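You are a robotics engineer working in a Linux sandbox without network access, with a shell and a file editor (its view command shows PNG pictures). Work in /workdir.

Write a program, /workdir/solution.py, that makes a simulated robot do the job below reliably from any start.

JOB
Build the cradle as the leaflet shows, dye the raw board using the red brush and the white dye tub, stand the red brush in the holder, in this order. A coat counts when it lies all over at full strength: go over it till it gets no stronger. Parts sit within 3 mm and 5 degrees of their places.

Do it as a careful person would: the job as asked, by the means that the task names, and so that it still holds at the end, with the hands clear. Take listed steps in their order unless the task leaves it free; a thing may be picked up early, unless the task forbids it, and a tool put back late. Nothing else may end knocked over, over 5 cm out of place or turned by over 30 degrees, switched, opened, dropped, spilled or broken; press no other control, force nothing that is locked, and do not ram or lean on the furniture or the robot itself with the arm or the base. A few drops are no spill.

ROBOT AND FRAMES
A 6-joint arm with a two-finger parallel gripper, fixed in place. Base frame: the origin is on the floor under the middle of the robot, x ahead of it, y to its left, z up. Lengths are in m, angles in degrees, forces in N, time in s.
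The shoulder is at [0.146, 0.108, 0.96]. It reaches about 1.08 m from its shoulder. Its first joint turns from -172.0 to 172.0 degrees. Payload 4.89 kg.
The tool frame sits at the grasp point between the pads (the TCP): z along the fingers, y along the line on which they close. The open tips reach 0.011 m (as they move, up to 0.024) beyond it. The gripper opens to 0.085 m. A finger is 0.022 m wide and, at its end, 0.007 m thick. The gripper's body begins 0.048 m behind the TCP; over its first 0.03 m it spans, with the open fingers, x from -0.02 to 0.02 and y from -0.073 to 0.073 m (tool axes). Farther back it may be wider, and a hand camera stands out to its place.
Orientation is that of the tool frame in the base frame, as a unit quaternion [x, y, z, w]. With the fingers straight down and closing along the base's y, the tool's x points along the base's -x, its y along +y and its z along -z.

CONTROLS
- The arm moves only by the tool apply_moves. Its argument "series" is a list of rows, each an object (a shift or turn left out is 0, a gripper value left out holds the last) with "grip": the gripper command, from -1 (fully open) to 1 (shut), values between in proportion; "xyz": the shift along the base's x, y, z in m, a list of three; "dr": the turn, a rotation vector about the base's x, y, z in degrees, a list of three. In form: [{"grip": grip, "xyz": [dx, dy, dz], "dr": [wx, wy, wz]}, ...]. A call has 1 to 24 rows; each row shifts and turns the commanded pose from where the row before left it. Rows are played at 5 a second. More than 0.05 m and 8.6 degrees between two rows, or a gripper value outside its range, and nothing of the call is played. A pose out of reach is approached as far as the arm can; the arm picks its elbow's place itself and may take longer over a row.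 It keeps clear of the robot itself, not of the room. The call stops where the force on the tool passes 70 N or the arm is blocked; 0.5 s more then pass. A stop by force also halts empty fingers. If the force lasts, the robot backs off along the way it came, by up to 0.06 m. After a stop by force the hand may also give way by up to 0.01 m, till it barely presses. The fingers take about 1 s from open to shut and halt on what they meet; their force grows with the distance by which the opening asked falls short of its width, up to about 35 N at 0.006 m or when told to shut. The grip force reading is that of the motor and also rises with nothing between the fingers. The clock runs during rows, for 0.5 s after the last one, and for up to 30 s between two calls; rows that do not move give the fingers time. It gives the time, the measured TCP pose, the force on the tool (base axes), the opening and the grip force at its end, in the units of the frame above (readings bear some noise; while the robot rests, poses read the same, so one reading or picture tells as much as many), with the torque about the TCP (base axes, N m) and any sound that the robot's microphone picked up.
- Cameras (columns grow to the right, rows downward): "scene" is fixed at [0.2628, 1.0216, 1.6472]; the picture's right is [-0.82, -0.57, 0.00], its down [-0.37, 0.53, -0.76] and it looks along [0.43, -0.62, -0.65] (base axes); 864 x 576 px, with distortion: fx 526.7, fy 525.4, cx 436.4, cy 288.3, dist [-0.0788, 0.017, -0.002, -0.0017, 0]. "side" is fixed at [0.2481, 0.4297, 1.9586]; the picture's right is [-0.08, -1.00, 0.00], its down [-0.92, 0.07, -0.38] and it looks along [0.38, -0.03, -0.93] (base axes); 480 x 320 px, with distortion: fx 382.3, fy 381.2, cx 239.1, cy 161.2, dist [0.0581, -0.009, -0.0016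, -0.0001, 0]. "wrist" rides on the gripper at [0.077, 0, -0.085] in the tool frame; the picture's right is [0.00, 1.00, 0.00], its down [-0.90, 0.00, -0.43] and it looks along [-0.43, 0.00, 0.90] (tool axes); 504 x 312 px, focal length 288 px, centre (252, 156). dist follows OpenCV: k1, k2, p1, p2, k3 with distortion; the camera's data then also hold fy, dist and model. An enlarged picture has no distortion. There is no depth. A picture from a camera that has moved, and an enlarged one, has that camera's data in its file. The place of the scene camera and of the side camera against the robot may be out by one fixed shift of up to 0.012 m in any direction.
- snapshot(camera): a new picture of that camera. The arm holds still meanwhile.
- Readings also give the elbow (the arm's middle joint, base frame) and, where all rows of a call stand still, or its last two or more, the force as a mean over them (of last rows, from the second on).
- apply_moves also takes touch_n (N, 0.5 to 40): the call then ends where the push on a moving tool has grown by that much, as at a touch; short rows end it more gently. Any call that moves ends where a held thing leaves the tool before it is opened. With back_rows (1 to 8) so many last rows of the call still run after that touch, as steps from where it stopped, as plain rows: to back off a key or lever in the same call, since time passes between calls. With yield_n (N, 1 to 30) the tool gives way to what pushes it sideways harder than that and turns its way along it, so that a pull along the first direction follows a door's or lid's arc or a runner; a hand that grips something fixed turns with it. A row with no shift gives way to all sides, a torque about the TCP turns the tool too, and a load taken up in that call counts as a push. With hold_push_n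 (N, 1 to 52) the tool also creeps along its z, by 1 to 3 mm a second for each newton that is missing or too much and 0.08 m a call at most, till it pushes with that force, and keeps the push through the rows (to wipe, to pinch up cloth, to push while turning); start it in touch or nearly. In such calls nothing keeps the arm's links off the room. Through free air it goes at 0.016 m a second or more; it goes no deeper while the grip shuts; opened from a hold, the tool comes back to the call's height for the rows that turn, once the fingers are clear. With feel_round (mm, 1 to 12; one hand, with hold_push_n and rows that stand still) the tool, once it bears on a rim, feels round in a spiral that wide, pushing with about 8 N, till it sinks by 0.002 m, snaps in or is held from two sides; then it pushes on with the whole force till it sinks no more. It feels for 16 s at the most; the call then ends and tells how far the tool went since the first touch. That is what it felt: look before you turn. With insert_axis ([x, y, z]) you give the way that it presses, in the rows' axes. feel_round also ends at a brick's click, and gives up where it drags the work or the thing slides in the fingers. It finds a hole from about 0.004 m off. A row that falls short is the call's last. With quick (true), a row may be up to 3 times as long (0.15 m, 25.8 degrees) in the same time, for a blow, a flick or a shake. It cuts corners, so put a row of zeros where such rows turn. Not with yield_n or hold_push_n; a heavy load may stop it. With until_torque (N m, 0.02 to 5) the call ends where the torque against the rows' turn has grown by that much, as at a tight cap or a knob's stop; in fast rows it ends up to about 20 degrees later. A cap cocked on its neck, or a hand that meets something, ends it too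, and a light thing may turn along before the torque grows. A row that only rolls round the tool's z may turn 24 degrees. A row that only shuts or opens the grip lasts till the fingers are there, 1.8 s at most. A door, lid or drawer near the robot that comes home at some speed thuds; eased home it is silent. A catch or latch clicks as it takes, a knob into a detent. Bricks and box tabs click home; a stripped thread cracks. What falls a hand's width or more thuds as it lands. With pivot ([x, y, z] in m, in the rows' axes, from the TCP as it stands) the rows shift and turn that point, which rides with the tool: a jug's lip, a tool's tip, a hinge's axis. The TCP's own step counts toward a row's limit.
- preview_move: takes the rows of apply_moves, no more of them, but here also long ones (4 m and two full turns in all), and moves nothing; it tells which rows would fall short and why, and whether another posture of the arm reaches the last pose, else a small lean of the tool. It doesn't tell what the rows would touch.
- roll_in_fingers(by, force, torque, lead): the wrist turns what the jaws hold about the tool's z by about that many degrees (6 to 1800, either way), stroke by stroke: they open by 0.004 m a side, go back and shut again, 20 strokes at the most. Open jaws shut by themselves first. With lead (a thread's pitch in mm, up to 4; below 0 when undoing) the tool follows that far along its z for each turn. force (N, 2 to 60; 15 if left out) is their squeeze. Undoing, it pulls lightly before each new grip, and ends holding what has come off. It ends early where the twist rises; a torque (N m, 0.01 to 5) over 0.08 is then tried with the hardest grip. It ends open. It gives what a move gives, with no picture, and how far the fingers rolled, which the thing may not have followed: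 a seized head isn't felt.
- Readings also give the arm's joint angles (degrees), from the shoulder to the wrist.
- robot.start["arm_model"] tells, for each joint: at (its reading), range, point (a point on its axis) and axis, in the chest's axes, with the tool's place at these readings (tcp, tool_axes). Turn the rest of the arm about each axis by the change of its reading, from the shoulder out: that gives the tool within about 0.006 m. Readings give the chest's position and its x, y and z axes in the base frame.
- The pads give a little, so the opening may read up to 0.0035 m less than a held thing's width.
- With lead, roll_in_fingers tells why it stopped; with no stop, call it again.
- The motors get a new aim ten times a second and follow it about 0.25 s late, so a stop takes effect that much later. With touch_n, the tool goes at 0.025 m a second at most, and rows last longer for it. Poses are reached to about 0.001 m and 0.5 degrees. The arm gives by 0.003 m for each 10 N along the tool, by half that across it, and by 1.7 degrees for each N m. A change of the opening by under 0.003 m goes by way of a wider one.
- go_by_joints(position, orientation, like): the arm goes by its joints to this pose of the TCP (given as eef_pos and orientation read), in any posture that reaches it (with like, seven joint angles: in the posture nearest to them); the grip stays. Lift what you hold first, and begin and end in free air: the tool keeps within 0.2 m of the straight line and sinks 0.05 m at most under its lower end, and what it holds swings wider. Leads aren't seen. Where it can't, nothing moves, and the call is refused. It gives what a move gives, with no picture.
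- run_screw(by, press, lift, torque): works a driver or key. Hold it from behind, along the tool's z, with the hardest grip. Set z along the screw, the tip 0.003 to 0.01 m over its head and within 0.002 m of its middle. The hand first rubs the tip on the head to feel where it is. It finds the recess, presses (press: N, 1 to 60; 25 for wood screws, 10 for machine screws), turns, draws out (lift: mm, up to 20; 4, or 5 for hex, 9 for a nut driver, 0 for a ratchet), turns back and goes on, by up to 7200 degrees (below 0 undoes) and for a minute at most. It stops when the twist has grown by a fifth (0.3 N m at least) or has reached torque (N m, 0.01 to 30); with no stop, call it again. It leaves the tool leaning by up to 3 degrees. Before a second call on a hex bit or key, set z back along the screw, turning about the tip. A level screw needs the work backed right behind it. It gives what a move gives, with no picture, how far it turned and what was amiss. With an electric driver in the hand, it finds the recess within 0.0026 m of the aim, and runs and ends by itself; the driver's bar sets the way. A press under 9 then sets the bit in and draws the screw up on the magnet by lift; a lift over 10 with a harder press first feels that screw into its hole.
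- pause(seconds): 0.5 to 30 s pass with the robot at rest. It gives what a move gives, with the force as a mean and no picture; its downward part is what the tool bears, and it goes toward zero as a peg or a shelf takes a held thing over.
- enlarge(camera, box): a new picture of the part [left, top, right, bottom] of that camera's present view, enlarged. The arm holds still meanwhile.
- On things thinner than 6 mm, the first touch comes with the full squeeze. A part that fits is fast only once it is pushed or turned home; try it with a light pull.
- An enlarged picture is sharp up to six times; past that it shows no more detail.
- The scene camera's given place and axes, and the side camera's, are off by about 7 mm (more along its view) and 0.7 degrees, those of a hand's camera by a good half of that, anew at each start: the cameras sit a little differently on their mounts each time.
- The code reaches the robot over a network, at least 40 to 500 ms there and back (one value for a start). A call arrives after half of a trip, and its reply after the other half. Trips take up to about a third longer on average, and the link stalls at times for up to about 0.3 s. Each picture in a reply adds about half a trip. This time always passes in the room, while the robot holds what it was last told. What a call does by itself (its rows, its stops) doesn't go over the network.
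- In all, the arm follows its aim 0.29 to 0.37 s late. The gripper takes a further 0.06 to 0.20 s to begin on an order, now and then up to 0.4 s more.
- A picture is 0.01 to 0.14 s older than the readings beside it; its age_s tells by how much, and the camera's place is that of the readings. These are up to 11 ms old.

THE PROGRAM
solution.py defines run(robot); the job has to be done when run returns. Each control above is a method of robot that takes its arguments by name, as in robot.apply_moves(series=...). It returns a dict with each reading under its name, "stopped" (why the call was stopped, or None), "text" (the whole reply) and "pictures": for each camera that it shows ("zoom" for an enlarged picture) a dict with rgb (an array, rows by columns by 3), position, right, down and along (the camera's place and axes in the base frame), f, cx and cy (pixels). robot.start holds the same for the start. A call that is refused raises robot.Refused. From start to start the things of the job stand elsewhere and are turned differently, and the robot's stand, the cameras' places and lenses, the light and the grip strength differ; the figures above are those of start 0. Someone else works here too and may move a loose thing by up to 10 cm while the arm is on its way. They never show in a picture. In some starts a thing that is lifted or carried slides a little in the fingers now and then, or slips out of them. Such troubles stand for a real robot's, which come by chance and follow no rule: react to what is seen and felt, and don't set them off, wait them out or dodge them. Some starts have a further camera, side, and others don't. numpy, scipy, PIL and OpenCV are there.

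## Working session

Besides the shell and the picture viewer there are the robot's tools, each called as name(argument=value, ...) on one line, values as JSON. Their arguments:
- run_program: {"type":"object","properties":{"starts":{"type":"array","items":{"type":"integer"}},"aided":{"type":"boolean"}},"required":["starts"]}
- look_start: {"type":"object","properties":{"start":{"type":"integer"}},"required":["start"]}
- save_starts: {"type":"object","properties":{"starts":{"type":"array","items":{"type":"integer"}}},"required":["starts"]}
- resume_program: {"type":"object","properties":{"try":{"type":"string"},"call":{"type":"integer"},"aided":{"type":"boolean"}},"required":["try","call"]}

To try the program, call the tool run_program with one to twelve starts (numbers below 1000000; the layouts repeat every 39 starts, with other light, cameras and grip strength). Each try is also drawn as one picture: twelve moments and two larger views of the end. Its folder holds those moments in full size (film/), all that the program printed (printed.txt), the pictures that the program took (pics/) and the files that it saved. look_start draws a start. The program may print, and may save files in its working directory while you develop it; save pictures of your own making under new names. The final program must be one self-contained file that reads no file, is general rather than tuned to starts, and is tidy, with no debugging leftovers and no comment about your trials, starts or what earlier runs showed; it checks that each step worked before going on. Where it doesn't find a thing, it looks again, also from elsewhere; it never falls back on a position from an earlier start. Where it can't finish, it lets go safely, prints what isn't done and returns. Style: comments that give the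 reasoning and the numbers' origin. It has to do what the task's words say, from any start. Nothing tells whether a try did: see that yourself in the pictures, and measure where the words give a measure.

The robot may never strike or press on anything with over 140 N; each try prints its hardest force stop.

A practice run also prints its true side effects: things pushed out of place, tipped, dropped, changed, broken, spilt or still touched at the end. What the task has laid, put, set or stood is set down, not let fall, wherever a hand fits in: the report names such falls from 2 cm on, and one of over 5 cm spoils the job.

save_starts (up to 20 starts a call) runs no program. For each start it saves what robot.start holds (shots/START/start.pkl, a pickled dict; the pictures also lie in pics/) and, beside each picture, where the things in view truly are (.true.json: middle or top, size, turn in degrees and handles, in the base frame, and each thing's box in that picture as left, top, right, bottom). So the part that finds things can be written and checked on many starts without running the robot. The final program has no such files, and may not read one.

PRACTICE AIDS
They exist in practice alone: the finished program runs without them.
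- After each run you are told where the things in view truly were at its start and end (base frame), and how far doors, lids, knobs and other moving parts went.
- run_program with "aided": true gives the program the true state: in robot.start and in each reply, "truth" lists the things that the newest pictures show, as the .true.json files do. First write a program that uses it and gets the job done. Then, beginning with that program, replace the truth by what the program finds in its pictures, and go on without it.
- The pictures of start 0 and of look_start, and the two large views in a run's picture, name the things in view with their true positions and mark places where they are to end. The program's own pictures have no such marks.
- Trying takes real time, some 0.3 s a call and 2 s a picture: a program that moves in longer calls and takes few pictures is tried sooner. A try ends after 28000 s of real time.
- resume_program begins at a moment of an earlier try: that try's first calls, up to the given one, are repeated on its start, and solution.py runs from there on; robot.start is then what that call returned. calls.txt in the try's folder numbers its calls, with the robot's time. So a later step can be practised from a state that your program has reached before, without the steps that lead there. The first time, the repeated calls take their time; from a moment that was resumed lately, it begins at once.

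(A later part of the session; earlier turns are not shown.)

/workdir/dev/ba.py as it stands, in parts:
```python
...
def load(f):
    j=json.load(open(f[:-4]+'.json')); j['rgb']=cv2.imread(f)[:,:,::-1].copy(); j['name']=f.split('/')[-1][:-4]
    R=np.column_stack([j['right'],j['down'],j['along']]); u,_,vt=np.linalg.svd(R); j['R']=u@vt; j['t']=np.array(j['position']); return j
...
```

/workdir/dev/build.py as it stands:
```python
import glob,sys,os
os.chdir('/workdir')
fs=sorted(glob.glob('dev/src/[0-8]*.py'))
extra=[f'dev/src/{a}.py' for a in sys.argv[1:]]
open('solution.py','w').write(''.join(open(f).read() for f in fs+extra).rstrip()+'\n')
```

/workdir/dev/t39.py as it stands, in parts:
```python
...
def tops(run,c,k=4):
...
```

```bash
cd /workdir && cat dev/src/50_scout.py; cat dev/e.sh dev/sb.sh dev/drop.sh dev/mm.sh
```

```text
# ---------------------------------------------------------------- keeping track of the things
PARTS = (BEARER, BAR, BOARD)
BENCH_WHITE = (-190, 190), (-1, 0.08), (-0.45, 1)
HALF_TURN = flat((0, 0, 0), 180)
CERTAIN = 1.2  # a search scores edges and tint, each up to 1
# Yaws and tilts of three views of one place; the second set sees what lies behind something.
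ROUND = (-45, (28, 0)), (0, (0, -15)), (45, (-28, 0))
BEYOND = (150, (20, 0)), (150, (0, 15)), (150, (-20, 0))
# Seen from opposite sides and at a slant, a thing shows every error in the camera's given place.
OPPOSITE = (90, (25, 0)), (90, (0, 0)), (0, (0, -20)), (-90, (0, 0)), (-90, (-25, 0))
# Rows of survey poses (x, z and the y's), high over everything on the bench; the second is a second look.
SWEEPS = ((0.55, 1.25, (-0.2, 0.15, 0.5)), (0.62, 1.22, (0.55, 0.27, -0.03, -0.33)))


class Scout:
    """Moves the hand about and knows where the things are."""

    def __init__(self, robot):
        self.arm = Arm(robot)
        self.eye = Eye(robot, self.arm)
        self.plan = Planner(self.arm, self.eye)
        self.things = self.plan.things
        self.held = self.grasp = None  # the thing in the fingers, and the tool's pose in its frame

    def all_of(self, *shapes):
        return [thing for thing in self.things if thing.shape in shapes]

    def others(self, thing):
        """The boxes of all other things whose places are known."""
        hulls = [other.hull for other in self.things if other is not thing and not other.unsure]
        return np.concatenate([self.plan.fixtures] + hulls)

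    def top_of(self, part):
        """The uppermost of the parts that are stacked on this one, or else itself."""
        above = [other for other in self.all_of(*PARTS) if other is not self.held and not other.unsure
                 and other.centre[2] > part.centre[2] + 0.005 and gaps(part.hull, other.hull).min() < 0.002]
        return self.top_of(above[0]) if above else part

    def moving(self):
        hand = hand_boxes(self.arm.opening)
        return np.concatenate([hand, inv(self.grasp) @ self.held.shape.hull]) if self.held else hand

    def travel(self, end):
        load = (inv(self.grasp) @ self.held.shape.middle)[:3, 3] if self.held else None
        moving, obstacles = self.moving(), self.plan.obstacles(self.held)
        try:
            path = self.plan.route(end, moving, obstacles, load)
        except NoWay:  # the hand may be in a corner from which all the usual ways graze something
            self.arm.straight(self.plan.way_out(moving, obstacles), touch_n=15)
            path = self.plan.route(end, moving, obstacles, load)
        self.arm.follow(path)

    def missing(self, thing, frame, views):
        """Whether the views have that pose in plain sight and do not show the thing's tint there."""
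        core, likeness = apply(frame, thing.shape.core), []
        for view in views:
            camera = view.camera[:3, 3]
            steep = unit(camera - core)[:, 2] > 0.75  # at a slant the tub's wall hides the dye
            plain = steep & ~blocked(camera, core, self.others(thing))
            like = self.eye.tinted(thing.shape.tint, [view], core)
            likeness += list(like[plain & np.isfinite(like)])
        return len(likeness) > 0.5 * len(core) and np.mean(likeness) < 0.25

    def look(self):
        """Takes a picture, and notes any loose thing that is not where it should be in it."""
        view = self.eye.look()
        if self.held:
            self.held.frame = self.arm.tool @ inv(self.grasp)
        for thing in self.all_of(TUB, BRUSH, *PARTS):
            if thing is not self.held and thing is self.top_of(thing) and self.missing(thing, thing.frame, [view]):
                thing.unsure = True
        return view

    def look_at(self, target, distance, yaw, tilt=(0, 0)):
        self.travel(self.plan.viewpoint(np.asarray(target), distance, yaw, self.moving(), tilt))
        return self.look()

    def look_round(self, target, distance, sides=ROUND):
        """Views from different sides, which together give heights and tilts."""
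        return [self.look_at(target, distance, yaw, tilt) for yaw, tilt in sides]

    def go_aloft(self, x, y, z):
        """To a place high over the bench, facing it. Before anything is known the hand is high up already."""
        end = pose((x, y, z), (0, -15, 0)) @ DOWN
        if self.things:
            self.travel(end)
        else:
            self.arm.follow(self.arm.line(self.arm.tool, end) + [end])

    def sweep(self, x, z, places):
        views = []
        for y in places:
            self.go_aloft(x, y, z)
            views.append(self.look())
        return views

    def skim(self):
        """Views from low over the bench's front, where the hand's shade takes the glare off light wood."""
        views = []
        for place in apply(self.plan.origin, [(u, 0.1, 0) for u in np.arange(-0.6, 0.5, 0.15)]):
            with contextlib.suppress(NoWay):
                views.append(self.look_at(place, 0.3, 0))
        return views

    def possible(self, shape, frame, covers):
        """Whether a thing can lie at that pose: on something and in nothing, but for the error of measuring."""
        large = covers[np.linalg.norm(covers[:, :3, :3], axis=1).max(1) > 0.01]  # dowels do go into a bearer
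        return (gaps(frame @ shape.solid[:1], large).min() > -0.006
                and gaps(frame @ shape.solid, self.strip(height=-100)[None]).min() > -0.008
                and gaps(frame @ shape.hull, np.concatenate([covers, self.plan.ground])).min() < 0.008)

    def search(self, shape, views, region, rests, give, covers):
        """Looks for a shape in a region (a box), in any yaw and in postures near those given.

        Gives a score and the best pose, or 0 and None.
        Where `give` allows no change of height, the shape stands on the bench.
        """
        eye, found = self.eye, [(0, None)]
        for rest in rests:
            anchor = apply(rest, shape.core.mean(0))
            seeds = apply(region, eye.random.uniform(-1, 1, (60000, 3)))
            if not give[2]:
                seeds[:, 2] = self.plan.bench + anchor[2]
            seeds = seeds[eye.tinted(shape.tint, views, seeds) > 0.4]
            seeds = seeds[~inside(seeds, swollen(covers, 0.002))]
            if not len(seeds):
                continue
            count = 10000
            lean = eye.random.standard_t(2, (count, 3)).clip(-8, 8) * give[3:] * (1.5, 1.5, 0)
            frames = (flat(seeds[eye.random.integers(len(seeds), size=count)], eye.random.uniform(0, 360, count))
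                      @ pose(turn=lean) @ pose(-anchor) @ rest)
            for frame in eye.climb(shape, views, frames, give)[:6]:
                for reach in (6, 3):
                    frame, borne = eye.fit(shape, frame, views, give, covers, reach)
                frame, extra = self.orient(shape, frame, views, covers)
                match = eye.match(shape, views, frame)
                if borne > shape.enough and match > 0.25 and (shape is PLATE or self.possible(shape, frame, covers)):
                    found.append((borne + match + extra, frame))
        return max(found, key=lambda item: item[0])

    def orient(self, shape, frame, views, covers):
        """Turns a nail bar so that its row of four nails is where the model has it; says how plainly they show."""
        if shape is not BAR:
            return frame, 0
        ways = frame, frame @ HALF_TURN
        shown = np.array([[self.eye.nails_shown(way, view, covers) for way in ways] for view in views])
        # Seen along the bar, the nails of a row run together and both ways look alike; such views have no say.
        # From above the right way shows ten times as plainly as the wrong one.
        telling = shown.max(1) > 2 * shown.min(1) + 0.01
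        return ways[shown[telling].sum(0).argmax()], 2 * shown.mean(0).max()

    def strip(self, back=90, height=1):
        """The part of the bench that is worked on, from its front edge to so many mm behind the plate's middle."""
        return self.plan.origin @ boxes((-750, 650, -back, self.plan.front / MM, 0, height))[0]

    def lay_out(self, plate, views):
        """Goes by the plate from here on, and finds how far the bench's white top reaches in front of it."""
        self.plan.lay_out(plate.frame)
        depths = np.arange(0.1, 0.4, 0.005)
        lines = apply(plate.frame, [(u, v, 0) for v in depths for u in np.arange(-0.5, 0.5, 0.01)])
        white = np.nan_to_num(self.eye.tinted(BENCH_WHITE, views, lines)).reshape(len(depths), -1).mean(1)
        self.plan.front = depths[white > 0.6 * white.max()].max()

    def discover(self, shape, looks, region, rest, give):
        """Finds one more thing of that shape, in the views of the first of the looks that shows it."""
        for views in (look() for look in looks):
            _, frame = self.search(shape, views, region, [rest], give, self.others(None))
            if frame is not None and (shape is not TUB or self.is_white(frame, views)):
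                self.things.append(Thing(shape, frame))
                return self.things[-1]
        raise Trouble(f"did not find the {shape.name}")

    def is_white(self, tub, views):
        """Whether a vessel's rim is about as light as the bench, unlike that of the dark pot."""
        rim = apply(tub, circle(0.042, 0.056, 24))
        lightness = np.concatenate([sample(view.colour, view.project(rim))[:, 2] for view in views])
        return np.nanmedian(lightness) - self.eye.white[2] > -0.7

    def uprights(self):
        """What may hide the plate's edges, without the bench, whose height is not yet known well enough."""
        return np.concatenate([thing.hull for thing in self.all_of(PLATE, LEAFLET, HOLDER)])

    def fit_mount(self, frame, views, reaches):
        """Fits the camera's place on the hand together with the plate's pose, and gives that pose."""
        for reach in reaches:
            frame = self.eye.fit(PLATE, frame, views, FLOATING, self.uprights(), reach, calibrate=True)[0]
        return frame

    def calibrate(self, plate, views):
        """Calibrates the camera on the plate, till views from all sides agree; gives these views."""
        rough = self.eye.correction
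        for distance in (0.32, 0.37):
            close = self.look_round(plate.place, distance, OPPOSITE)
            # From the opposite side an error shows doubled: 10 mm and 1 degree then make some 30 pixels.
            frame = self.fit_mount(plate.frame, views + close, (60, 30, 10, 3))
            # A view in which only two of the plate's sides match bears out half of its edges.
            if all(self.eye.borne_out(PLATE, frame, [view], self.uprights()).mean() > 0.6 for view in close):
                plate.frame = frame
                return close
            self.eye.correction = rough
        raise Trouble("could not calibrate the camera on the plate")

    def survey(self):
        """Finds everything, and on the way the camera's true place on the hand."""
        x, z, _ = SWEEPS[0]
        self.go_aloft(x, self.arm.tool[1, 3], z)  # outward first: close to the shoulder, the robot is in its own way
        views = self.sweep(*SWEEPS[0])
        # Further looks are taken only when a thing is missed.
        looks = [lambda: views, functools.cache(lambda: views + self.sweep(*SWEEPS[1]))]
        self.eye.balance(views)
        plate = self.discover(PLATE, looks, boxes((400, 1100, -500, 900, 720, 900))[0], np.eye(4), FLOATING)
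        plate.frame = self.fit_mount(plate.frame, views, (10, 3))  # so that these views at least agree
        if plate.frame[0, 1] > 0:
            plate.frame = plate.frame @ HALF_TURN
        self.eye.balance_on(plate.frame, views)
        self.lay_out(plate, views)
        # What stands tall has to be known before the hand comes lower.
        self.discover(LEAFLET, looks, self.strip(), PROPPED, SLIDING)
        holder = self.discover(HOLDER, looks, self.strip(), np.eye(4), SLIDING)
        brush = Thing(BRUSH, holder.frame @ IN_HOLDER)
        self.things.append(brush)
        before = plate.place
        close = self.calibrate(plate, views)
        self.lay_out(plate, views)
        for thing in self.all_of(LEAFLET, HOLDER):  # these were seen as far off as the plate was
            thing.frame = pose(plate.place - before) @ thing.frame
            thing.frame = self.eye.fit(thing.shape, thing.frame, views + close, SLIDING, self.others(thing), 6)[0]
        brush.frame, brush.unsure = holder.frame @ IN_HOLDER, False
        looks.insert(1, functools.cache(self.skim))
        for shape in (TUB, BOARD, BEARER, BEARER, BAR, BAR):
            self.discover(shape, looks, self.strip(), np.eye(4), SLIDING)

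    def sighted(self, thing, views, give):
        """The pose at which the views show a thing near its last place, or None."""
        shape, covers = thing.shape, self.others(thing)
        slide = 0.1 if abs(thing.frame[2, 0]) < 0.2 else 0  # what lies flat may have been pushed along
        frame, borne = self.eye.track(shape, thing.frame, views, give, covers, 6, roam=give, slide=slide)
        # A plain fit stands even if it collides with where a neighbour is thought to be.
        fits = borne > 0.8 or (borne > shape.enough and self.possible(shape, frame, covers))
        return self.orient(shape, frame, views, covers)[0] if fits and not self.missing(thing, frame, views) else None

    def confirm(self, thing, views, give):
        """Gives a thing's pose in the views; where they do not show it, it has to be searched for."""
        core = apply(thing.frame, thing.shape.core)
        if np.isfinite(self.eye.tinted(thing.shape.tint, views, core)).mean() < 0.2:
            return thing.frame  # too little of it is in the pictures to tell
        frame = self.sighted(thing, views, give)
        thing.unsure = frame is None
        if thing.unsure:
            raise Trouble(f"the {thing.shape.name} is not where it was")
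        return frame

    def locate(self, thing, views, give=SLIDING):
        thing.frame = self.confirm(thing, views, give)

    def hunt(self, thing, views, region):
        """Searches a region for a loose thing, lying in any way that it can."""
        shape, covers = thing.shape, self.others(thing)
        if shape not in (BRUSH, *PARTS):
            return self.search(shape, views, region, [np.eye(4)], SLIDING, covers)
        rests = [about_length(shape, 90 * k) for k in range({BOARD: 1, BRUSH: 2}.get(shape, 4))]
        score, frame = self.search(shape, views, region, rests + [ON_TIP] * (shape is BRUSH), TUMBLING, covers)
        if frame is None:
            return 0, None
        if shape is BEARER:
            frame = self.which_face(frame, views, covers)
        # What seems to lie a little in the bench lies on it, and what lies nearly flat on it lies quite flat.
        frame = raised(frame, np.clip(self.plan.bench - lowest(frame @ shape.hull), 0, 0.004))
        level = resting(shape, squared(frame), self.plan.bench)
        if abs(apply(level @ shape.hull, CORNERS) - apply(frame @ shape.hull, CORNERS)).max() < 0.003:
            frame = self.eye.fit(shape, level, views, SLIDING, covers, 2)[0]
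        return score, frame

    def which_face(self, frame, views, covers):
        """A bearer is nearly square: of the ways it can lie along a line, takes that with most edges borne out."""
        upright, ways = np.degrees(np.arctan2(-frame[2, 1], frame[2, 2])), []
        for roll in (0, *(upright + np.arange(0, 360, 90))):
            turned = frame @ about_length(BEARER, roll)
            for reach in (6, 3):
                turned = self.eye.fit(BEARER, turned, views, TUMBLING, covers, reach)[0]
            # An edge that does not show counts against it, and those of the notches count four times.
            whole, notches = ((self.eye.borne_out(shape, turned, views, covers) - 0.6).sum()
                              for shape in (BEARER, NOTCHES))
            ways.append((whole + 3 * notches, turned))
        return max(ways, key=lambda way: way[0])[1]

    def find_again(self, thing):
        """Searches for a thing that was moved or has fallen: first around its last place, then everywhere."""
        centre, found = np.append(thing.centre[:2], self.plan.bench + 0.03), [(0, None)]
        x, y, _ = apply(inv(self.plan.origin), centre) / MM
        near = self.plan.origin @ boxes((x - 200, x + 200, max(y - 200, -220), y + 200, 0, 160))[0]

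        def examined(score, frame):  # what was seen from afar is only a hint
            if frame is None:
                return 0, None
            views = self.look_round(apply(frame, thing.shape.middle[:3, 3]), 0.28)
            return self.hunt(thing, views, swollen(frame @ thing.shape.hull, 0.03)[0])

        def nearby(sides):
            views = self.look_round(centre, 0.32, sides)
            stayed = self.sighted(thing, views, LEANING if thing.shape is BRUSH else SLIDING)
            if stayed is not None and thing.shape in PARTS and abs(stayed[2, 0]) > 0.99:
                return np.inf, stayed  # it still stands on its end, as it was set down
            score, frame = self.hunt(thing, views, near)
            if frame is None:  # the search by colour misses what is half hidden
                return (0, None) if stayed is None else (CERTAIN, stayed)
            return (score, frame) if np.linalg.norm(frame[:2, 3] - centre[:2]) < 0.1 else examined(score, frame)

        def everywhere(sweep):
            views = self.sweep(*sweep) if sweep else self.skim()
            return examined(*self.hunt(thing, views, self.strip(back=220, height=150)))

        for way, poses in [(nearby, ROUND), (nearby, BEYOND)] + [(everywhere, sweep) for sweep in (*SWEEPS, None)]:
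            with contextlib.suppress(NoWay):
                found.append(way(poses))
            score, frame = max(found, key=lambda item: item[0])
            if score > CERTAIN:
                break
        if frame is None:
            raise Trouble(f"did not find the {thing.shape.name} again")
        thing.frame, thing.unsure = frame, False
#!/bin/bash
# apply an edit script from stdin
cd /workdir/dev; (echo "from ed import sub"; cat) > _e.py; python3 _e.py && cd .. && python3 dev/build.py 90_dev
#!/bin/bash
# setbacks, failed feelings and number of coat readings of a batch
for r in runs/$1_start*; do echo "== ${r#*start} coats $(grep -c '  coat' $r/log.txt) takes $(grep -c '^take' $r/log.txt) maxcost $(grep '^take' $r/log.txt | sed 's/.*cost //; s/ .*//' | sort -n | tail -1)"; grep -E "DROP|Setback|found q|felt False|Error" $r/log.txt | sed 's/  */ /g; s/nail bar/bar/g; s/Setback: /!/; s/it slipped out of the fingers/slip/; s/ F \[.*//' | cut -c1-100 | uniq | head -14; done
#!/bin/bash
cd /workdir; python3 dev/build.py 90_dev 96_drop; sed -i "s/__MODE__/$1/; s/__SEED__/${2:-0}/" solution.py; python3 -c "import solution"
#!/bin/bash
cd /workdir; export OMP_NUM_THREADS=1
timeout 560 python3 -W ignore dev/mk.py $1 0 1 2 3 4 5 6 7 8 9 10 11 > dev/o1.txt 2>&1 &
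timeout 560 python3 -W ignore dev/mk.py $1 12 13 14 15 16 17 18 19 20 21 22 23 24 > dev/o2.txt 2>&1; wait; cat dev/o1.txt dev/o2.txt | sed 's/earer //g; s/l bar //g; s/board //; s/brush //; s/ r0//g'
```

```bash
cd /workdir && python3 dev/build.py && awk 'length>120' solution.py | wc -l && wc -l solution.py && cp solution.py dev/solution_061.py && python3 -c "import solution" && grep -n -i -E "truth|debug|open\(|pickle" solution.py; cat dev/src/35_eye.py
```

```text
0
1822 solution.py
# ---------------------------------------------------------------- seeing
# How far a fit may move a thing: shifts (m) and turns (degrees) about its middle, along the base's axes.
SLIDING = np.array([0.010, 0.010, 0, 0, 0, 5])
FLOATING = np.array([0.010, 0.010, 0.010, 0, 0, 5])
TUMBLING = np.array([0.010, 0.010, 0.010, 5, 5, 5])
LEANING = 0.4 * TUMBLING
MOUNT_ERROR = np.array([0.003, 0.003, 0.006, 0.4, 0.4, 0.4])  # as the robot's data sheet gives it
CORNERS = np.array(list(itertools.product((-1, 1), repeat=3)))


def colours(rgb):
    """log(R / G), log(G / B) and log lightness: a colour cast only shifts them."""
    logs = np.log(cv2.GaussianBlur(rgb.astype(np.float32), (0, 0), 0.8) + 4)
    return np.dstack([logs[..., 0] - logs[..., 1], logs[..., 1] - logs[..., 2], logs.mean(2)])


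def sample(image, pixels):
    """The image's values at those (column, row) places; NaN outside it."""
    flat_pixels = pixels.reshape(-1, 2).astype(np.float32)
    padded = np.resize(flat_pixels, (len(flat_pixels) // 1000 + 1, 1000, 2))  # remap wants short rows
    values = cv2.remap(image, padded, None, cv2.INTER_LINEAR, borderValue=(np.nan,) * 4)
    return values.reshape(-1, *image.shape[2:])[:len(flat_pixels)].reshape(pixels.shape[:-1] + image.shape[2:])


def camera_of(picture):
    axes = Rotation.from_matrix(np.column_stack([picture["right"], picture["down"], picture["along"]]))
    return pose(picture["position"], axes.as_rotvec(degrees=True))


class View:
    """A picture from the hand's camera, with the fingers blanked out."""

    def __init__(self, eye, picture, opening):
        self.eye, self.rgb = eye, picture["rgb"]
        self.given = camera_of(picture)
        self.focal = picture["f"]
        self.centre = np.array([picture["cx"], picture["cy"]]) - 0.5
        fingers = np.zeros(self.rgb.shape[:2], np.uint8)
        for corners in apply(inv(eye.mount) @ hand_boxes(opening)[3:], CORNERS):
            if corners[:, 2].min() > 0.005:
                cv2.fillConvexPoly(fingers, cv2.convexHull(self.pixels(corners).astype(np.int32)), 1)
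        self.blank = np.where(cv2.dilate(fingers, np.ones((7, 7))), np.nan, 0).astype(np.float32)
        self.colour = colours(self.rgb) + self.blank[..., None]
        self.clipped = cv2.GaussianBlur(self.rgb, (0, 0), 0.8) > 247
        # For edges: lightness and two colour differences, weighted to show wood against a grey as clearly.
        mix = np.array([[1, 1, 1], [6, -6, 0], [0, 6, -6]], np.float32) / 3
        self.signal = cv2.GaussianBlur(self.rgb.astype(np.float32), (0, 0), 0.6) @ mix.T + self.blank[..., None]
        self.maps = {}

    @property
    def camera(self):
        return self.given @ self.eye.correction

    def pixels(self, seen):
        return self.focal * seen[..., :2] / np.maximum(seen[..., 2:], 1e-3) + self.centre

    def project(self, points):
        return self.pixels(apply(inv(self.camera), points))

    def likeness(self, tint):
        """For each pixel, from 0 to 1, how well it fits a tint."""
        key = tint, tuple(self.eye.white)
        if key not in self.maps:
            red, yellow, lightness = np.moveaxis(self.colour - self.eye.white, 2, 0)
            # In a bright picture only white clips in blue. Where wood clips in green, its yellow (0.2 in full)
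            # reads too low; where it clips at all, its hue could be that of any wood.
            yellow = np.where(self.clipped[..., 1], np.maximum(yellow, np.clip(3 * yellow, 0, 0.2)), yellow)
            yellow = np.where(self.clipped[..., 2], 0, yellow)
            red = np.where(self.clipped.any(2), yellow / np.tan(np.radians(max(np.mean(tint[0]), 45))), red)
            values = np.degrees(np.arctan2(yellow, red)), np.hypot(red, yellow), lightness
            self.maps[key] = np.prod([np.clip(0.5 + np.minimum(value - low, high - value) / soft, 0, 1)
                                      for value, (low, high), soft in zip(values, tint, (6, 0.05, 0.3))], axis=0)
        return self.maps[key]

    def outline(self, shape, frame, covers):
        """The edge points in sight, in the shape's frame; their tangents; and which have the background beside them."""
        eye = apply(inv(frame), self.camera[:3, 3])
        point, one, other, widths = shape.edges.transpose(1, 0, 2)
        tangent, sight = np.cross(one, other), unit(eye - point)
        facing = np.column_stack([(one * sight).sum(1), (other * sight).sum(1)])
        rim = facing.min(1) < 0
        # The two edges of a face that shows as a sliver, only a pixel or two wide, run into each other.
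        shows = facing * widths[:, :2].clip(0.012, 0.06) * self.focal / np.linalg.norm(eye - point, axis=1)[:, None]
        keep = np.where(rim, shows.max(1) > 1.2, shows.min(1) > 2.4) & (abs((tangent * sight).sum(1)) < 0.995)
        outward = unit(np.cross(tangent, sight))
        outward *= np.sign((outward * (one + other)).sum(1))[:, None]
        outward[~rim] = unit(one + other)[~rim]
        screens = np.concatenate([shape.solid, inv(frame) @ swollen(covers, 0.0015)])
        keep[keep] = ~blocked(eye, (point + 3e-4 * (one + other))[keep], screens)
        return (point + FILLET * (outward - one - other))[keep], tangent[keep], outward[keep], rim[keep]

    def find_edges(self, shape, frame, covers, reach):
        """Searches across each edge point, `reach` pixels either way, for the strongest step in the picture.

        Gives the points, their normals in the picture, the steps' places along these, and their strengths.
        """
        point, tangent, outward, rim = self.outline(shape, frame, covers)
        at = self.project(apply(frame, point))
        along = unit(self.project(apply(frame, point + MM * tangent)) - at)
        normal = along[:, ::-1] * (1, -1)
        normal *= np.sign(((self.project(apply(frame, point + MM * outward)) - at) * normal).sum(1))[:, None]
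        offsets = np.arange(-reach - 1.5, reach + 1.6, 0.5)
        across = at[:, None] + offsets[:, None] * normal[:, None]
        profile = np.mean([sample(self.signal, across + s * along[:, None]) for s in (-1, 0, 1)], axis=0)
        step = np.linalg.norm(profile[:, 2:] - profile[:, :-2], axis=2) / (profile[:, :, :1].mean(1) + 20)
        peak = (step[:, 1:-1] >= step[:, :-2]) & (step[:, 1:-1] > step[:, 2:])
        # At a rim the thing's tint should end; elsewhere any step counts, the nearer the better.
        like = np.nan_to_num(sample(self.likeness(shape.tint), across))
        ends = np.clip(like[:, :-4] - like[:, 4:], 0, 1) * rim[:, None]
        merit = np.sqrt(step[:, 1:-1]) * peak * (1 + 2 * ends) * np.exp(-0.5 * (offsets[2:-2] / (reach + 0.5)) ** 2)
        seen = np.nonzero(np.isfinite(step).all(1))[0]
        best = merit[seen].argmax(1)
        before, top, after = (step[seen, best + k] for k in range(3))
        shift = offsets[best + 2] + 0.25 * np.clip((after - before) / (2 * top - before - after + 1e-9), -1, 1)
        strength = np.clip(top / 0.05, 0, 1) ** 2 * peak[seen, best]  # grain and noise make steps of about 0.01
        return point[seen], normal[seen], (at[seen] * normal[seen]).sum(1) + shift, strength


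class Eye:
    """Finds things in views: roughly by their tint, then finely by their edges."""

    def __init__(self, robot, arm):
        self.robot, self.arm = robot, arm
        self.given_mount = inv(arm.tool) @ camera_of(robot.start["pictures"]["wrist"])
        self.correction = np.eye(4)
        self.white = np.zeros(3, np.float32)
        self.random = np.random.default_rng(0)

    @property
    def mount(self):
        return self.given_mount @ self.correction

    def look(self):
        return View(self, self.robot.snapshot(camera="wrist")["pictures"]["wrist"], self.arm.opening)

    def balance(self, views):
        """Takes the bench, the largest light and nearly grey area, for white."""
        colour = np.concatenate([view.colour.reshape(-1, 3) for view in views])
        clipped = np.concatenate([view.clipped.any(2).ravel() for view in views])
        for limit in (0.25, 0.15, 0.1):  # grey is what is near the cast found so far
            grey = np.linalg.norm((colour - self.white)[:, :2], axis=1) < limit
            sound = colour[grey & ~clipped]  # a clipped pixel tells nothing of the cast
            self.white[:2] = np.median(sound[sound[:, 2] > np.percentile(sound[:, 2], 60), :2], axis=0)
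            self.white[2] = np.nanpercentile(colour[grey | clipped, 2], 80)

    def balance_on(self, plate, views):
        """The more of the pictures is clipped, the more white is told from the plate, which is too dark to clip."""
        top = apply(plate, PLATE.core * (0.7, 0.7, 1))
        colour = np.nanmedian(np.concatenate([sample(view.colour, view.project(top)) for view in views]), axis=0)
        share = np.mean([view.clipped.any(2) for view in views])
        self.white += min(share / 0.2, 1) * (colour - PLATE_COLOUR - self.white)

    def tinted(self, tint, views, points):
        """From 0 to 1, how well all views that see a point agree that it has the tint; NaN if none sees it."""
        logs = np.log(0.1 + 0.9 * np.array([sample(view.likeness(tint), view.project(points)) for view in views]))
        count = np.isfinite(logs).sum(0)
        return np.where(count, (np.exp(np.nansum(logs, axis=0) / np.maximum(count, 1)) - 0.1) / 0.9, np.nan)

    def match(self, shape, views, frames):
        """Near 1 for poses with the tint inside the outline and not around it."""
        core, shell = (self.tinted(shape.tint, views, apply(frames, probes)) for probes in (shape.core, shape.shell))
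        return np.nan_to_num(core, nan=0.3).mean(-1) - 0.7 * np.nan_to_num(shell, nan=0.3).mean(-1)

    @staticmethod
    def nudged(shape, frame, change, pivot=None):
        """The pose shifted along and turned about the pivot's axes; by default the base's, at its middle."""
        if pivot is None:
            pivot = pose(apply(frame, shape.core.mean(0)))
        return pivot @ pose(change[..., :3], change[..., 3:]) @ inv(pivot) @ frame

    def climb(self, shape, views, frames, give, pivot=None):
        """Lets the best-matching of the poses climb, each by itself; gives those that end apart, best first."""
        score = np.concatenate([self.match(shape, views, part) for part in np.array_split(frames, 10)])
        frames = frames[np.argsort(-score)]
        # Of nearly equal poses only the best goes on, so that one look-alike cannot crowd out the thing.
        cells = np.round(np.column_stack([frames[:, :3, 3] / (3 * give[:3].max()), 2 * frames[:, :3, 0]]))
        frames = frames[np.sort(np.unique(cells, axis=0, return_index=True)[1])[:40]]
        for scale in np.geomspace(1.2, 0.1, 12):
            change = self.random.normal(size=(len(frames), 16, 6)) * give * scale
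            change[:, 0] = 0
            tries = np.array([self.nudged(shape, frame, steps, pivot) for frame, steps in zip(frames, change)])
            score = self.match(shape, views, tries)
            frames, score = tries[range(len(frames)), score.argmax(1)], score.max(1)
        distinct = []
        for frame in frames[np.argsort(-score)]:
            if all(np.linalg.norm(frame[:3, 3] - other[:3, 3]) > 0.008 for other in distinct):
                distinct.append(frame)
        return distinct

    def fit(self, shape, frame, views, give, covers, reach=4, pivot=None, calibrate=False):
        """Fits the shape's edges to the views; gives the pose and the share of edges that the views bear out.

        With `calibrate` the camera's place on the hand is fitted along with it.
        """
        scale = np.concatenate([give, MOUNT_ERROR * calibrate])
        free = np.nonzero(scale)[0]
        before = self.correction

        def placed(x):
            self.correction = before @ pose((x * scale)[6:9], (x * scale)[9:])
            return self.nudged(shape, frame, (x * scale)[:6], pivot)

        def misses(x):
            moved = placed(x)
            return np.concatenate([(view.project(apply(moved, point)) * normal).sum(1) - found
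                                   for view, (point, normal, found, _) in zip(views, edges)])

        x = np.zeros(12)
        for pixels in (reach, reach, max(reach / 2, 2), 2, 1.5):
            edges = [view.find_edges(shape, placed(x), covers, pixels) for view in views]
            strength = np.concatenate([edge[3] for edge in edges])
            if len(strength) < 12:
                return placed(0 * x), 0.0
            miss = misses(x)
            slopes = np.column_stack([(misses(x + 0.01 * np.eye(12)[k]) - miss) / 0.01 for k in free])
            step = np.zeros(len(free))
            for tolerance in pixels * np.array([1, 0.5, 0.33, 0.33]):
                # Neighbouring points err alike, so each counts as if it were good to only a pixel.
                weighted = slopes.T * strength / (1 + ((miss + slopes @ step) / tolerance) ** 2)
                step = -np.linalg.solve(weighted @ slopes + np.eye(len(free)), weighted @ miss + x[free])
            x[free] += step
        borne = self.borne_out(shape, placed(x), views, covers)
        return placed(x), float(borne.sum() / max(len(borne), 12))

    @staticmethod
    def borne_out(shape, frame, views, covers):
        """For each edge point in sight, from 0 to 1, how well it shows within 0.8 pixels or, close up, 0.5 mm."""
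        borne = []
        for view in views:
            point, normal, found, strength = view.find_edges(shape, frame, covers, 1.5)
            point = apply(frame, point)
            slack = np.maximum(0.8, 0.0005 * view.focal / np.linalg.norm(point - view.camera[:3, 3], axis=1))
            borne.append(strength * np.exp(-0.5 * (((view.project(point) * normal).sum(1) - found) / slack) ** 2))
        return np.concatenate(borne)

    def track(self, shape, frame, views, give, covers, reach, roam, slide, pivot=None):
        """A fit that also tries poses farther off than the edges lead, unless it is plainly right.

        These are some multiples of `roam` away, above all downward, or, as long edges fit all along their line,
        slid by up to `slide`.
        """
        fits = [max((self.fit(shape, frame, views, give, covers, pixels, pivot) for pixels in (reach, reach / 3)),
                    key=lambda fit: fit[1])]
        if fits[0][1] > shape.enough + 0.35:
            return fits[0]
        shown = self.borne_out(shape, fits[0][0], views, covers).sum()
        near = self.nudged(shape, frame, 2 * roam * self.random.standard_t(3, (3000, 6)).clip(-6, 6), pivot)
        slid = fits[0][0] @ pose(np.outer(np.linspace(-slide, slide, 200), (1, 0, 0)))
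        starts = [start for poses in (near, slid) for start in self.climb(shape, views, poses, roam, pivot)[:4]]
        for start in starts + [raised(frame, -times * roam[2]) for times in (2, 4, 6) if roam[2]]:
            moved, borne = self.fit(shape, start, views, give, covers, reach, pivot)
            # To count it has to be clearly better, and not just have its missing edges out of sight.
            if self.borne_out(shape, moved, views, covers).sum() > shown + 4:
                fits.append((moved, borne - 0.1))
        return max(fits, key=lambda fit: fit[1])

    @staticmethod
    def nails_shown(frame, view, covers):
        """How much darker than their surroundings the places are where a bar at this pose has its nails."""
        points = apply(frame, NAILS)
        points = points[~blocked(view.camera[:3, 3], points, np.concatenate([frame @ BAR.solid, covers]))]
        thin = cv2.morphologyEx(colours(view.rgb)[..., 2], cv2.MORPH_BLACKHAT, np.ones((7, 7)))
        return np.nansum(sample(thin + view.blank, view.project(points))) / len(NAILS)
```

run_program(starts=[1053,1054,1055,1056,1057,1058,1059,1060,1061,1062,1063,1064])

```text
start 1053: the program ran to its end; ended at 716 s after 402 calls; force stops 0; side effects: none; picture: runs/061_start1053/film.png
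truly, at the start (base frame, m): notched bearer middle [0.573, 0.597, 0.812], turned 92.0 degrees; short nail bar middle [0.613, 0.009, 0.818], turned 0.0 degrees; notched bearer middle [0.67, 0.578, 0.812], turned -86.0 degrees; short nail bar middle [0.667, 0.042, 0.818], turned 1.0 degrees; raw board middle [0.615, 0.274, 0.808], turned -95.0 degrees; red brush middle [0.778, -0.015, 0.886], turned -90.0 degrees; white dye tub middle [0.777, 0.097, 0.828], turned -91.0 degrees; holder top [0.778, -0.015, 0.804], turned -90.0 degrees
truly, at the end (base frame, m): notched bearer middle [0.797, 0.29, 0.821], turned 90.0 degrees; short nail bar middle [0.754, 0.386, 0.838], turned -90.0 degrees; notched bearer middle [0.713, 0.29, 0.821], turned -90.0 degrees; short nail bar middle [0.755, 0.195, 0.838], turned -90.0 degrees; raw board middle [0.755, 0.29, 0.864], turned -90.0 degrees; red brush middle [0.778, -0.014, 0.886], turned -90.0 degrees; white dye tub middle [0.777, 0.097, 0.828], turned -91.0 degrees; holder top [0.778, -0.015, 0.804], turned -90.0 degrees
Done: cradle built, board dyed, brush in its holder.

start 1054: the program ran to its end; ended at 845 s after 451 calls; force stops 0; side effects: none; picture: runs/061_start1054/film.png
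truly, at the start (base frame, m): notched bearer middle [0.602, 0.503, 0.812], turned -93.0 degrees; short nail bar middle [0.603, -0.07, 0.818], turned 1.0 degrees; notched bearer middle [0.659, 0.484, 0.812], turned -88.0 degrees; short nail bar middle [0.672, -0.036, 0.818], turned 7.0 degrees; raw board middle [0.61, 0.189, 0.808], turned -90.0 degrees; red brush middle [0.778, -0.115, 0.886], turned -90.0 degrees; white dye tub middle [0.777, -0.025, 0.828], turned -75.0 degrees; holder top [0.778, -0.115, 0.804], turned -90.0 degrees
truly, at the end (base frame, m): notched bearer middle [0.797, 0.19, 0.821], turned -90.0 degrees; short nail bar middle [0.755, 0.285, 0.838], turned -90.0 degrees; notched bearer middle [0.713, 0.19, 0.821], turned -90.0 degrees; short nail bar middle [0.755, 0.095, 0.838], turned -90.0 degrees; raw board middle [0.756, 0.19, 0.864], turned -90.0 degrees; red brush middle [0.779, -0.116, 0.886], turned -90.0 degrees; white dye tub middle [0.777, -0.025, 0.828], turned -75.0 degrees; holder top [0.778, -0.115, 0.804], turned -90.0 degrees
Setback: the bearer lies otherwise than was planned for
Setback: it slipped out of the fingers
Done: cradle built, board dyed, brush in its holder.

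start 1055: the program ran to its end; ended at 839 s after 438 calls; force stops 0; side effects: none; picture: runs/061_start1055/film.png
truly, at the start (base frame, m): notched bearer middle [0.71, 0.55, 0.812], turned -89.0 degrees; short nail bar middle [0.705, -0.006, 0.818], turned 163.0 degrees; notched bearer middle [0.768, 0.525, 0.812], turned -85.0 degrees; short nail bar middle [0.789, -0.176, 0.818], turned 107.0 degrees; raw board middle [0.708, 0.244, 0.808], turned -88.0 degrees; red brush middle [0.878, -0.065, 0.886], turned -90.0 degrees; white dye tub middle [0.841, 0.027, 0.828], turned 40.0 degrees; holder top [0.878, -0.065, 0.804], turned -90.0 degrees
truly, at the end (base frame, m): notched bearer middle [0.897, 0.24, 0.821], turned -90.0 degrees; short nail bar middle [0.854, 0.336, 0.838], turned -90.0 degrees; notched bearer middle [0.813, 0.24, 0.821], turned -90.0 degrees; short nail bar middle [0.855, 0.145, 0.838], turned -90.0 degrees; raw board middle [0.854, 0.24, 0.864], turned -90.0 degrees; red brush middle [0.878, -0.064, 0.886], turned -90.0 degrees; white dye tub middle [0.841, 0.027, 0.828], turned 40.0 degrees; holder top [0.878, -0.065, 0.804], turned -90.0 degrees
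Setback: it slipped out of the fingers
Done: cradle built, board dyed, brush in its holder.

start 1056: the program ran to its end; ended at 868 s after 437 calls; force stops 0; side effects: none; picture: runs/061_start1056/film.png
truly, at the start (base frame, m): notched bearer middle [0.593, 0.53, 0.812], turned -96.0 degrees; short nail bar middle [0.619, -0.135, 0.818], turned -6.0 degrees; notched bearer middle [0.664, 0.59, 0.812], turned 87.0 degrees; short nail bar middle [0.706, -0.164, 0.818], turned 172.0 degrees; raw board middle [0.631, 0.241, 0.808], turned -92.0 degrees; red brush middle [0.778, -0.065, 0.886], turned -90.0 degrees; white dye tub middle [0.699, 0.027, 0.828], turned 144.0 degrees; holder top [0.778, -0.065, 0.804], turned -90.0 degrees
truly, at the end (base frame, m): notched bearer middle [0.797, 0.24, 0.821], turned -90.0 degrees; short nail bar middle [0.755, 0.335, 0.838], turned -90.0 degrees; notched bearer middle [0.713, 0.24, 0.821], turned 90.0 degrees; short nail bar middle [0.756, 0.144, 0.838], turned -90.0 degrees; raw board middle [0.755, 0.241, 0.864], turned -90.0 degrees; red brush middle [0.777, -0.065, 0.886], turned -90.0 degrees; white dye tub middle [0.699, 0.027, 0.828], turned 144.0 degrees; holder top [0.778, -0.065, 0.804], turned -90.0 degrees
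Setback: the bearer lies otherwise than was planned for
Done: cradle built, board dyed, brush in its holder.

start 1057: the program ran to its end; ended at 743 s after 417 calls; force stops 0; side effects: none; picture: runs/061_start1057/film.png
truly, at the start (base frame, m): notched bearer middle [0.761, 0.546, 0.812], turned -93.0 degrees; short nail bar middle [0.78, -0.042, 0.818], turned -54.0 degrees; notched bearer middle [0.827, 0.491, 0.812], turned -90.0 degrees; short nail bar middle [0.897, -0.022, 0.818], turned -169.0 degrees; raw board middle [0.78, 0.221, 0.808], turned -80.0 degrees; red brush middle [0.928, -0.115, 0.886], turned -90.0 degrees; white dye tub middle [0.902, -0.235, 0.828], turned -78.0 degrees; holder top [0.928, -0.115, 0.804], turned -90.0 degrees
truly, at the end (base frame, m): notched bearer middle [0.947, 0.19, 0.821], turned -90.0 degrees; short nail bar middle [0.905, 0.285, 0.838], turned -90.0 degrees; notched bearer middle [0.863, 0.19, 0.821], turned -90.0 degrees; short nail bar middle [0.906, 0.094, 0.838], turned -90.0 degrees; raw board middle [0.905, 0.19, 0.864], turned -90.0 degrees; red brush middle [0.928, -0.115, 0.886], turned -90.0 degrees; white dye tub middle [0.902, -0.235, 0.828], turned -78.0 degrees; holder top [0.928, -0.115, 0.804], turned -90.0 degrees
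Done: cradle built, board dyed, brush in its holder.

start 1058: the program ran to its end; ended at 782 s after 426 calls; force stops 0; side effects: none; picture: runs/061_start1058/film.png
truly, at the start (base frame, m): notched bearer middle [0.699, 0.462, 0.812], turned -95.0 degrees; short nail bar middle [0.731, -0.079, 0.818], turned 178.0 degrees; notched bearer middle [0.759, 0.496, 0.812], turned 94.0 degrees; short nail bar middle [0.812, -0.266, 0.818], turned 70.0 degrees; raw board middle [0.723, 0.136, 0.808], turned -97.0 degrees; red brush middle [0.878, -0.165, 0.886], turned -90.0 degrees; white dye tub middle [0.866, -0.068, 0.828], turned 91.0 degrees; holder top [0.878, -0.165, 0.804], turned -90.0 degrees
truly, at the end (base frame, m): notched bearer middle [0.897, 0.14, 0.821], turned -90.0 degrees; short nail bar middle [0.856, 0.235, 0.838], turned -90.0 degrees; notched bearer middle [0.813, 0.14, 0.821], turned 90.0 degrees; short nail bar middle [0.854, 0.045, 0.838], turned -90.0 degrees; raw board middle [0.856, 0.14, 0.864], turned -90.0 degrees; red brush middle [0.878, -0.165, 0.886], turned -90.0 degrees; white dye tub middle [0.866, -0.068, 0.828], turned 91.0 degrees; holder top [0.878, -0.165, 0.804], turned -90.0 degrees
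Setback: the bearer is not where it was
Done: cradle built, board dyed, brush in its holder.

start 1059: the program ran to its end; ended at 759 s after 416 calls; force stops 0; side effects: none; picture: runs/061_start1059/film.png
truly, at the start (base frame, m): notched bearer middle [0.602, 0.459, 0.812], turned -88.0 degrees; short nail bar middle [0.766, -0.074, 0.818], turned -7.0 degrees; notched bearer middle [0.657, 0.448, 0.812], turned -91.0 degrees; short nail bar middle [0.627, -0.128, 0.818], turned 78.0 degrees; raw board middle [0.612, 0.165, 0.808], turned 84.0 degrees; red brush middle [0.778, -0.165, 0.886], turned -90.0 degrees; white dye tub middle [0.789, -0.271, 0.828], turned 77.0 degrees; holder top [0.778, -0.165, 0.804], turned -90.0 degrees
truly, at the end (base frame, m): notched bearer middle [0.797, 0.14, 0.821], turned -90.0 degrees; short nail bar middle [0.755, 0.235, 0.838], turned -90.0 degrees; notched bearer middle [0.713, 0.14, 0.821], turned -90.0 degrees; short nail bar middle [0.755, 0.044, 0.838], turned -90.0 degrees; raw board middle [0.755, 0.14, 0.864], turned 90.0 degrees; red brush middle [0.778, -0.161, 0.886], turned -90.0 degrees; white dye tub middle [0.789, -0.271, 0.828], turned 77.0 degrees; holder top [0.778, -0.165, 0.804], turned -90.0 degrees
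Done: cradle built, board dyed, brush in its holder.

start 1060: the program ran to its end; ended at 818 s after 425 calls; force stops 0; side effects: none; picture: runs/061_start1060/film.png
truly, at the start (base frame, m): notched bearer middle [0.736, 0.455, 0.812], turned -92.0 degrees; short nail bar middle [0.749, -0.088, 0.818], turned 4.0 degrees; notched bearer middle [0.813, 0.525, 0.812], turned -90.0 degrees; short nail bar middle [0.826, -0.123, 0.818], turned 157.0 degrees; raw board middle [0.77, 0.171, 0.808], turned -86.0 degrees; red brush middle [0.928, -0.115, 0.886], turned -90.0 degrees; white dye tub middle [0.945, -0.025, 0.828], turned -80.0 degrees; holder top [0.928, -0.115, 0.804], turned -90.0 degrees
truly, at the end (base frame, m): notched bearer middle [0.863, 0.19, 0.821], turned -90.0 degrees; short nail bar middle [0.905, 0.285, 0.838], turned -90.0 degrees; notched bearer middle [0.947, 0.19, 0.821], turned -90.0 degrees; short nail bar middle [0.904, 0.095, 0.838], turned -90.0 degrees; raw board middle [0.905, 0.191, 0.864], turned -90.0 degrees; red brush middle [0.927, -0.115, 0.886], turned -89.0 degrees; white dye tub middle [0.945, -0.025, 0.828], turned -80.0 degrees; holder top [0.928, -0.115, 0.804], turned -90.0 degrees
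Setback: the board lies otherwise than was planned for
Setback: the board lies otherwise than was planned for
Done: cradle built, board dyed, brush in its holder.

start 1061: the program ran to its end; ended at 766 s after 404 calls; force stops 0; side effects: none; picture: runs/061_start1061/film.png
truly, at the start (base frame, m): notched bearer middle [0.647, 0.383, 0.812], turned -92.0 degrees; short nail bar middle [0.694, -0.258, 0.818], turned 6.0 degrees; notched bearer middle [0.709, 0.481, 0.812], turned -95.0 degrees; short nail bar middle [0.682, -0.099, 0.818], turned 17.0 degrees; raw board middle [0.67, 0.124, 0.808], turned 93.0 degrees; red brush middle [0.828, -0.165, 0.886], turned -90.0 degrees; white dye tub middle [0.835, -0.065, 0.828], turned 82.0 degrees; holder top [0.828, -0.165, 0.804], turned -90.0 degrees
truly, at the end (base frame, m): notched bearer middle [0.763, 0.14, 0.821], turned -90.0 degrees; short nail bar middle [0.805, 0.235, 0.838], turned -90.0 degrees; notched bearer middle [0.847, 0.14, 0.821], turned -90.0 degrees; short nail bar middle [0.805, 0.045, 0.838], turned -90.0 degrees; raw board middle [0.805, 0.14, 0.864], turned 90.0 degrees; red brush middle [0.829, -0.165, 0.886], turned -89.0 degrees; white dye tub middle [0.835, -0.065, 0.828], turned 82.0 degrees; holder top [0.828, -0.165, 0.804], turned -90.0 degrees
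Done: cradle built, board dyed, brush in its holder.

start 1062: the program ran to its end; ended at 898 s after 412 calls; force stops 0; side effects: none; picture: runs/061_start1062/film.png
truly, at the start (base frame, m): notched bearer middle [0.66, 0.572, 0.812], turned -91.0 degrees; short nail bar middle [0.653, -0.024, 0.818], turned 177.0 degrees; notched bearer middle [0.709, 0.555, 0.812], turned -89.0 degrees; short nail bar middle [0.731, 0.023, 0.818], turned -14.0 degrees; raw board middle [0.646, 0.216, 0.808], turned -90.0 degrees; red brush middle [0.828, -0.065, 0.886], turned -90.0 degrees; white dye tub middle [0.841, 0.051, 0.828], turned -77.0 degrees; holder top [0.828, -0.065, 0.804], turned -90.0 degrees
truly, at the end (base frame, m): notched bearer middle [0.847, 0.24, 0.821], turned -90.0 degrees; short nail bar middle [0.804, 0.335, 0.838], turned -90.0 degrees; notched bearer middle [0.763, 0.24, 0.821], turned -90.0 degrees; short nail bar middle [0.805, 0.145, 0.838], turned -90.0 degrees; raw board middle [0.804, 0.241, 0.864], turned -90.0 degrees; red brush middle [0.828, -0.065, 0.886], turned -90.0 degrees; white dye tub middle [0.841, 0.051, 0.828], turned -77.0 degrees; holder top [0.828, -0.065, 0.804], turned -90.0 degrees
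Done: cradle built, board dyed, brush in its holder.

start 1063: the program ran to its end; ended at 896 s after 442 calls; force stops 0; side effects: none; picture: runs/061_start1063/film.png
truly, at the start (base frame, m): notched bearer middle [0.693, 0.364, 0.812], turned -96.0 degrees; short nail bar middle [0.733, -0.15, 0.818], turned -5.0 degrees; notched bearer middle [0.756, 0.459, 0.812], turned -86.0 degrees; short nail bar middle [0.794, -0.286, 0.818], turned 177.0 degrees; raw board middle [0.729, 0.104, 0.808], turned -91.0 degrees; red brush middle [0.878, -0.165, 0.886], turned -90.0 degrees; white dye tub middle [0.881, -0.058, 0.828], turned -76.0 degrees; holder top [0.878, -0.165, 0.804], turned -90.0 degrees
truly, at the end (base frame, m): notched bearer middle [0.897, 0.14, 0.821], turned -90.0 degrees; short nail bar middle [0.855, 0.235, 0.838], turned -90.0 degrees; notched bearer middle [0.813, 0.14, 0.821], turned -90.0 degrees; short nail bar middle [0.855, 0.045, 0.838], turned -90.0 degrees; raw board middle [0.856, 0.14, 0.864], turned -90.0 degrees; red brush middle [0.878, -0.164, 0.886], turned -90.0 degrees; white dye tub middle [0.881, -0.058, 0.828], turned -76.0 degrees; holder top [0.878, -0.165, 0.804], turned -90.0 degrees
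Setback: the bearer lies otherwise than was planned for
Setback: it slipped out of the fingers
Done: cradle built, board dyed, brush in its holder.

start 1064: the program ran to its end; ended at 794 s after 436 calls; force stops 0; side effects: none; picture: runs/061_start1064/film.png
truly, at the start (base frame, m): notched bearer middle [0.706, 0.603, 0.812], turned -92.0 degrees; short nail bar middle [0.833, -0.112, 0.818], turned 47.0 degrees; notched bearer middle [0.776, 0.616, 0.812], turned -85.0 degrees; short nail bar middle [0.747, 0.05, 0.818], turned -62.0 degrees; raw board middle [0.716, 0.276, 0.808], turned -91.0 degrees; red brush middle [0.878, -0.015, 0.886], turned -90.0 degrees; white dye tub middle [0.894, 0.086, 0.828], turned -93.0 degrees; holder top [0.878, -0.015, 0.804], turned -90.0 degrees
truly, at the end (base frame, m): notched bearer middle [0.897, 0.29, 0.821], turned -90.0 degrees; short nail bar middle [0.854, 0.195, 0.838], turned -90.0 degrees; notched bearer middle [0.813, 0.29, 0.821], turned -90.0 degrees; short nail bar middle [0.855, 0.385, 0.838], turned -90.0 degrees; raw board middle [0.855, 0.29, 0.864], turned -90.0 degrees; red brush middle [0.879, -0.015, 0.886], turned -89.0 degrees; white dye tub middle [0.894, 0.086, 0.828], turned -93.0 degrees; holder top [0.878, -0.015, 0.804], turned -90.0 degrees
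Done: cradle built, board dyed, brush in its holder.
```

```bash
cd /workdir && cat dev/t39.py; echo ------; cat dev/t40.py; ls runs/061_start1053 runs/061_start1053/pics | head -20; ls runs/061_start1053/pics | tail -4
```

```text
# rectified tops of the board, from the last pictures that show it
import sys,glob,json,re,cv2,numpy as np
def tops(run,c,k=4):
    out=[]
    for p in sorted(glob.glob(f'runs/{run}/pics/*wrist.png'),key=lambda p:int(p.split('/')[-1].split('_')[0]))[::-1]:
        d=json.load(open(p[:-3]+'json')); R=np.array([d['right'],d['down'],d['along']])
        u,v=np.meshgrid(np.arange(-0.125,0.125,0.0005),np.arange(-0.045,0.045,0.0005))
        P=(np.dstack([c[0]+v,c[1]+u,0*u+0.872])-d['position'])@R.T
        px=(d['f']*P[...,:2]/P[...,2:]+[d['cx']-.5,d['cy']-.5]).astype(np.float32)
        if px[30:-30,20:-20].min()<0 or px[30:-30,20:-20,0].max()>503 or px[30:-30,20:-20,1].max()>311: continue
        im=cv2.remap(cv2.imread(p),px,None,cv2.INTER_CUBIC); cv2.putText(im,run[4:]+' '+p.split('/')[-1][:3],(3,14),0,0.5,(255,0,0),1); out.append(im)
        if len(out)==k: break
    return np.hstack(out[::-1])
if __name__=='__main__':
    cv2.imwrite('dev/s.png',np.vstack([tops(a.split(':')[0],eval(a.split(':')[1])) for a in sys.argv[1:]]))
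------
import sys,glob,json,re,cv2,numpy as np
def tops(run,c,res=0.0004):
    out=[]
    for p in sorted(glob.glob(f'runs/{run}/pics/*wrist.png'),key=lambda p:int(p.split('/')[-1].split('_')[0])):
        d=json.load(open(p[:-3]+'json')); R=np.array([d['right'],d['down'],d['along']])
        u,v=np.meshgrid(np.arange(-0.12,0.12,res),np.arange(-0.034,0.034,res))
        P=(np.dstack([c[0]+v,c[1]+u,0*u+0.872])-d['position'])@R.T
        px=(d['f']*P[...,:2]/P[...,2:]+[d['cx']-.5,d['cy']-.5]).astype(np.float32)
        if px[30:-30,30:-30].min()<0 or px[30:-30,30:-30,0].max()>503 or px[30:-30,30:-30,1].max()>311: continue
        im=cv2.remap(cv2.imread(p),px,None,cv2.INTER_CUBIC); cv2.putText(im,run[9:]+' '+p.split('/')[-1][:3],(3,12),0,0.45,(255,0,0),1); out.append(im)
    return out
if __name__=='__main__':
    k=int(sys.argv[1])
    cv2.imwrite('dev/s.png',np.hstack([np.vstack(tops(a.split(':')[0],eval(a.split(':')[1]))[-k:]) for a in sys.argv[2:]]))
runs/061_start1053:
calls.txt
film
film.png
pics
printed.txt
solution.py

runs/061_start1053/pics:
000_scene.json
000_scene.png
000_side.json
000_side.png
000_wrist.json
000_wrist.png
004_wrist.json
004_wrist.png
006_wrist.json
006_wrist.png
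009_wrist.json
449_wrist.json
449_wrist.png
451_wrist.json
451_wrist.png
```

```bash
cd /workdir && cat > dev/t50.py <<'EOF'
# montage of the board's top in the last pictures of a batch; plate centre from the layout's holder
import sys,glob,json,cv2,numpy as np
sys.path.insert(0,'dev')
from t39 import tops
def centre(n):
    for f in glob.glob(f'shots/{n%39}/pics/*.true.json'):
        T=json.load(open(f)); T=T if isinstance(T,list) else T.get('things',T)
        for t in T:
            if t['name']=='holder':
                p=t.get('top') or t.get('centre') or t.get('middle'); return p[0]-0.0228,p[1]+0.305
ims=[tops(r[5:],centre(int(r.split('start')[1])),2)[:,:500] for r in sorted(glob.glob(f'runs/{sys.argv[1]}_start*'))]
while len(ims)%3: ims.append(0*ims[0])
cv2.imwrite('dev/s.png',np.vstack([np.hstack(ims[i:i+3]) for i in range(0,len(ims),3)]))
EOF
python3 dev/t50.py 061
```

```text
(no output)
```

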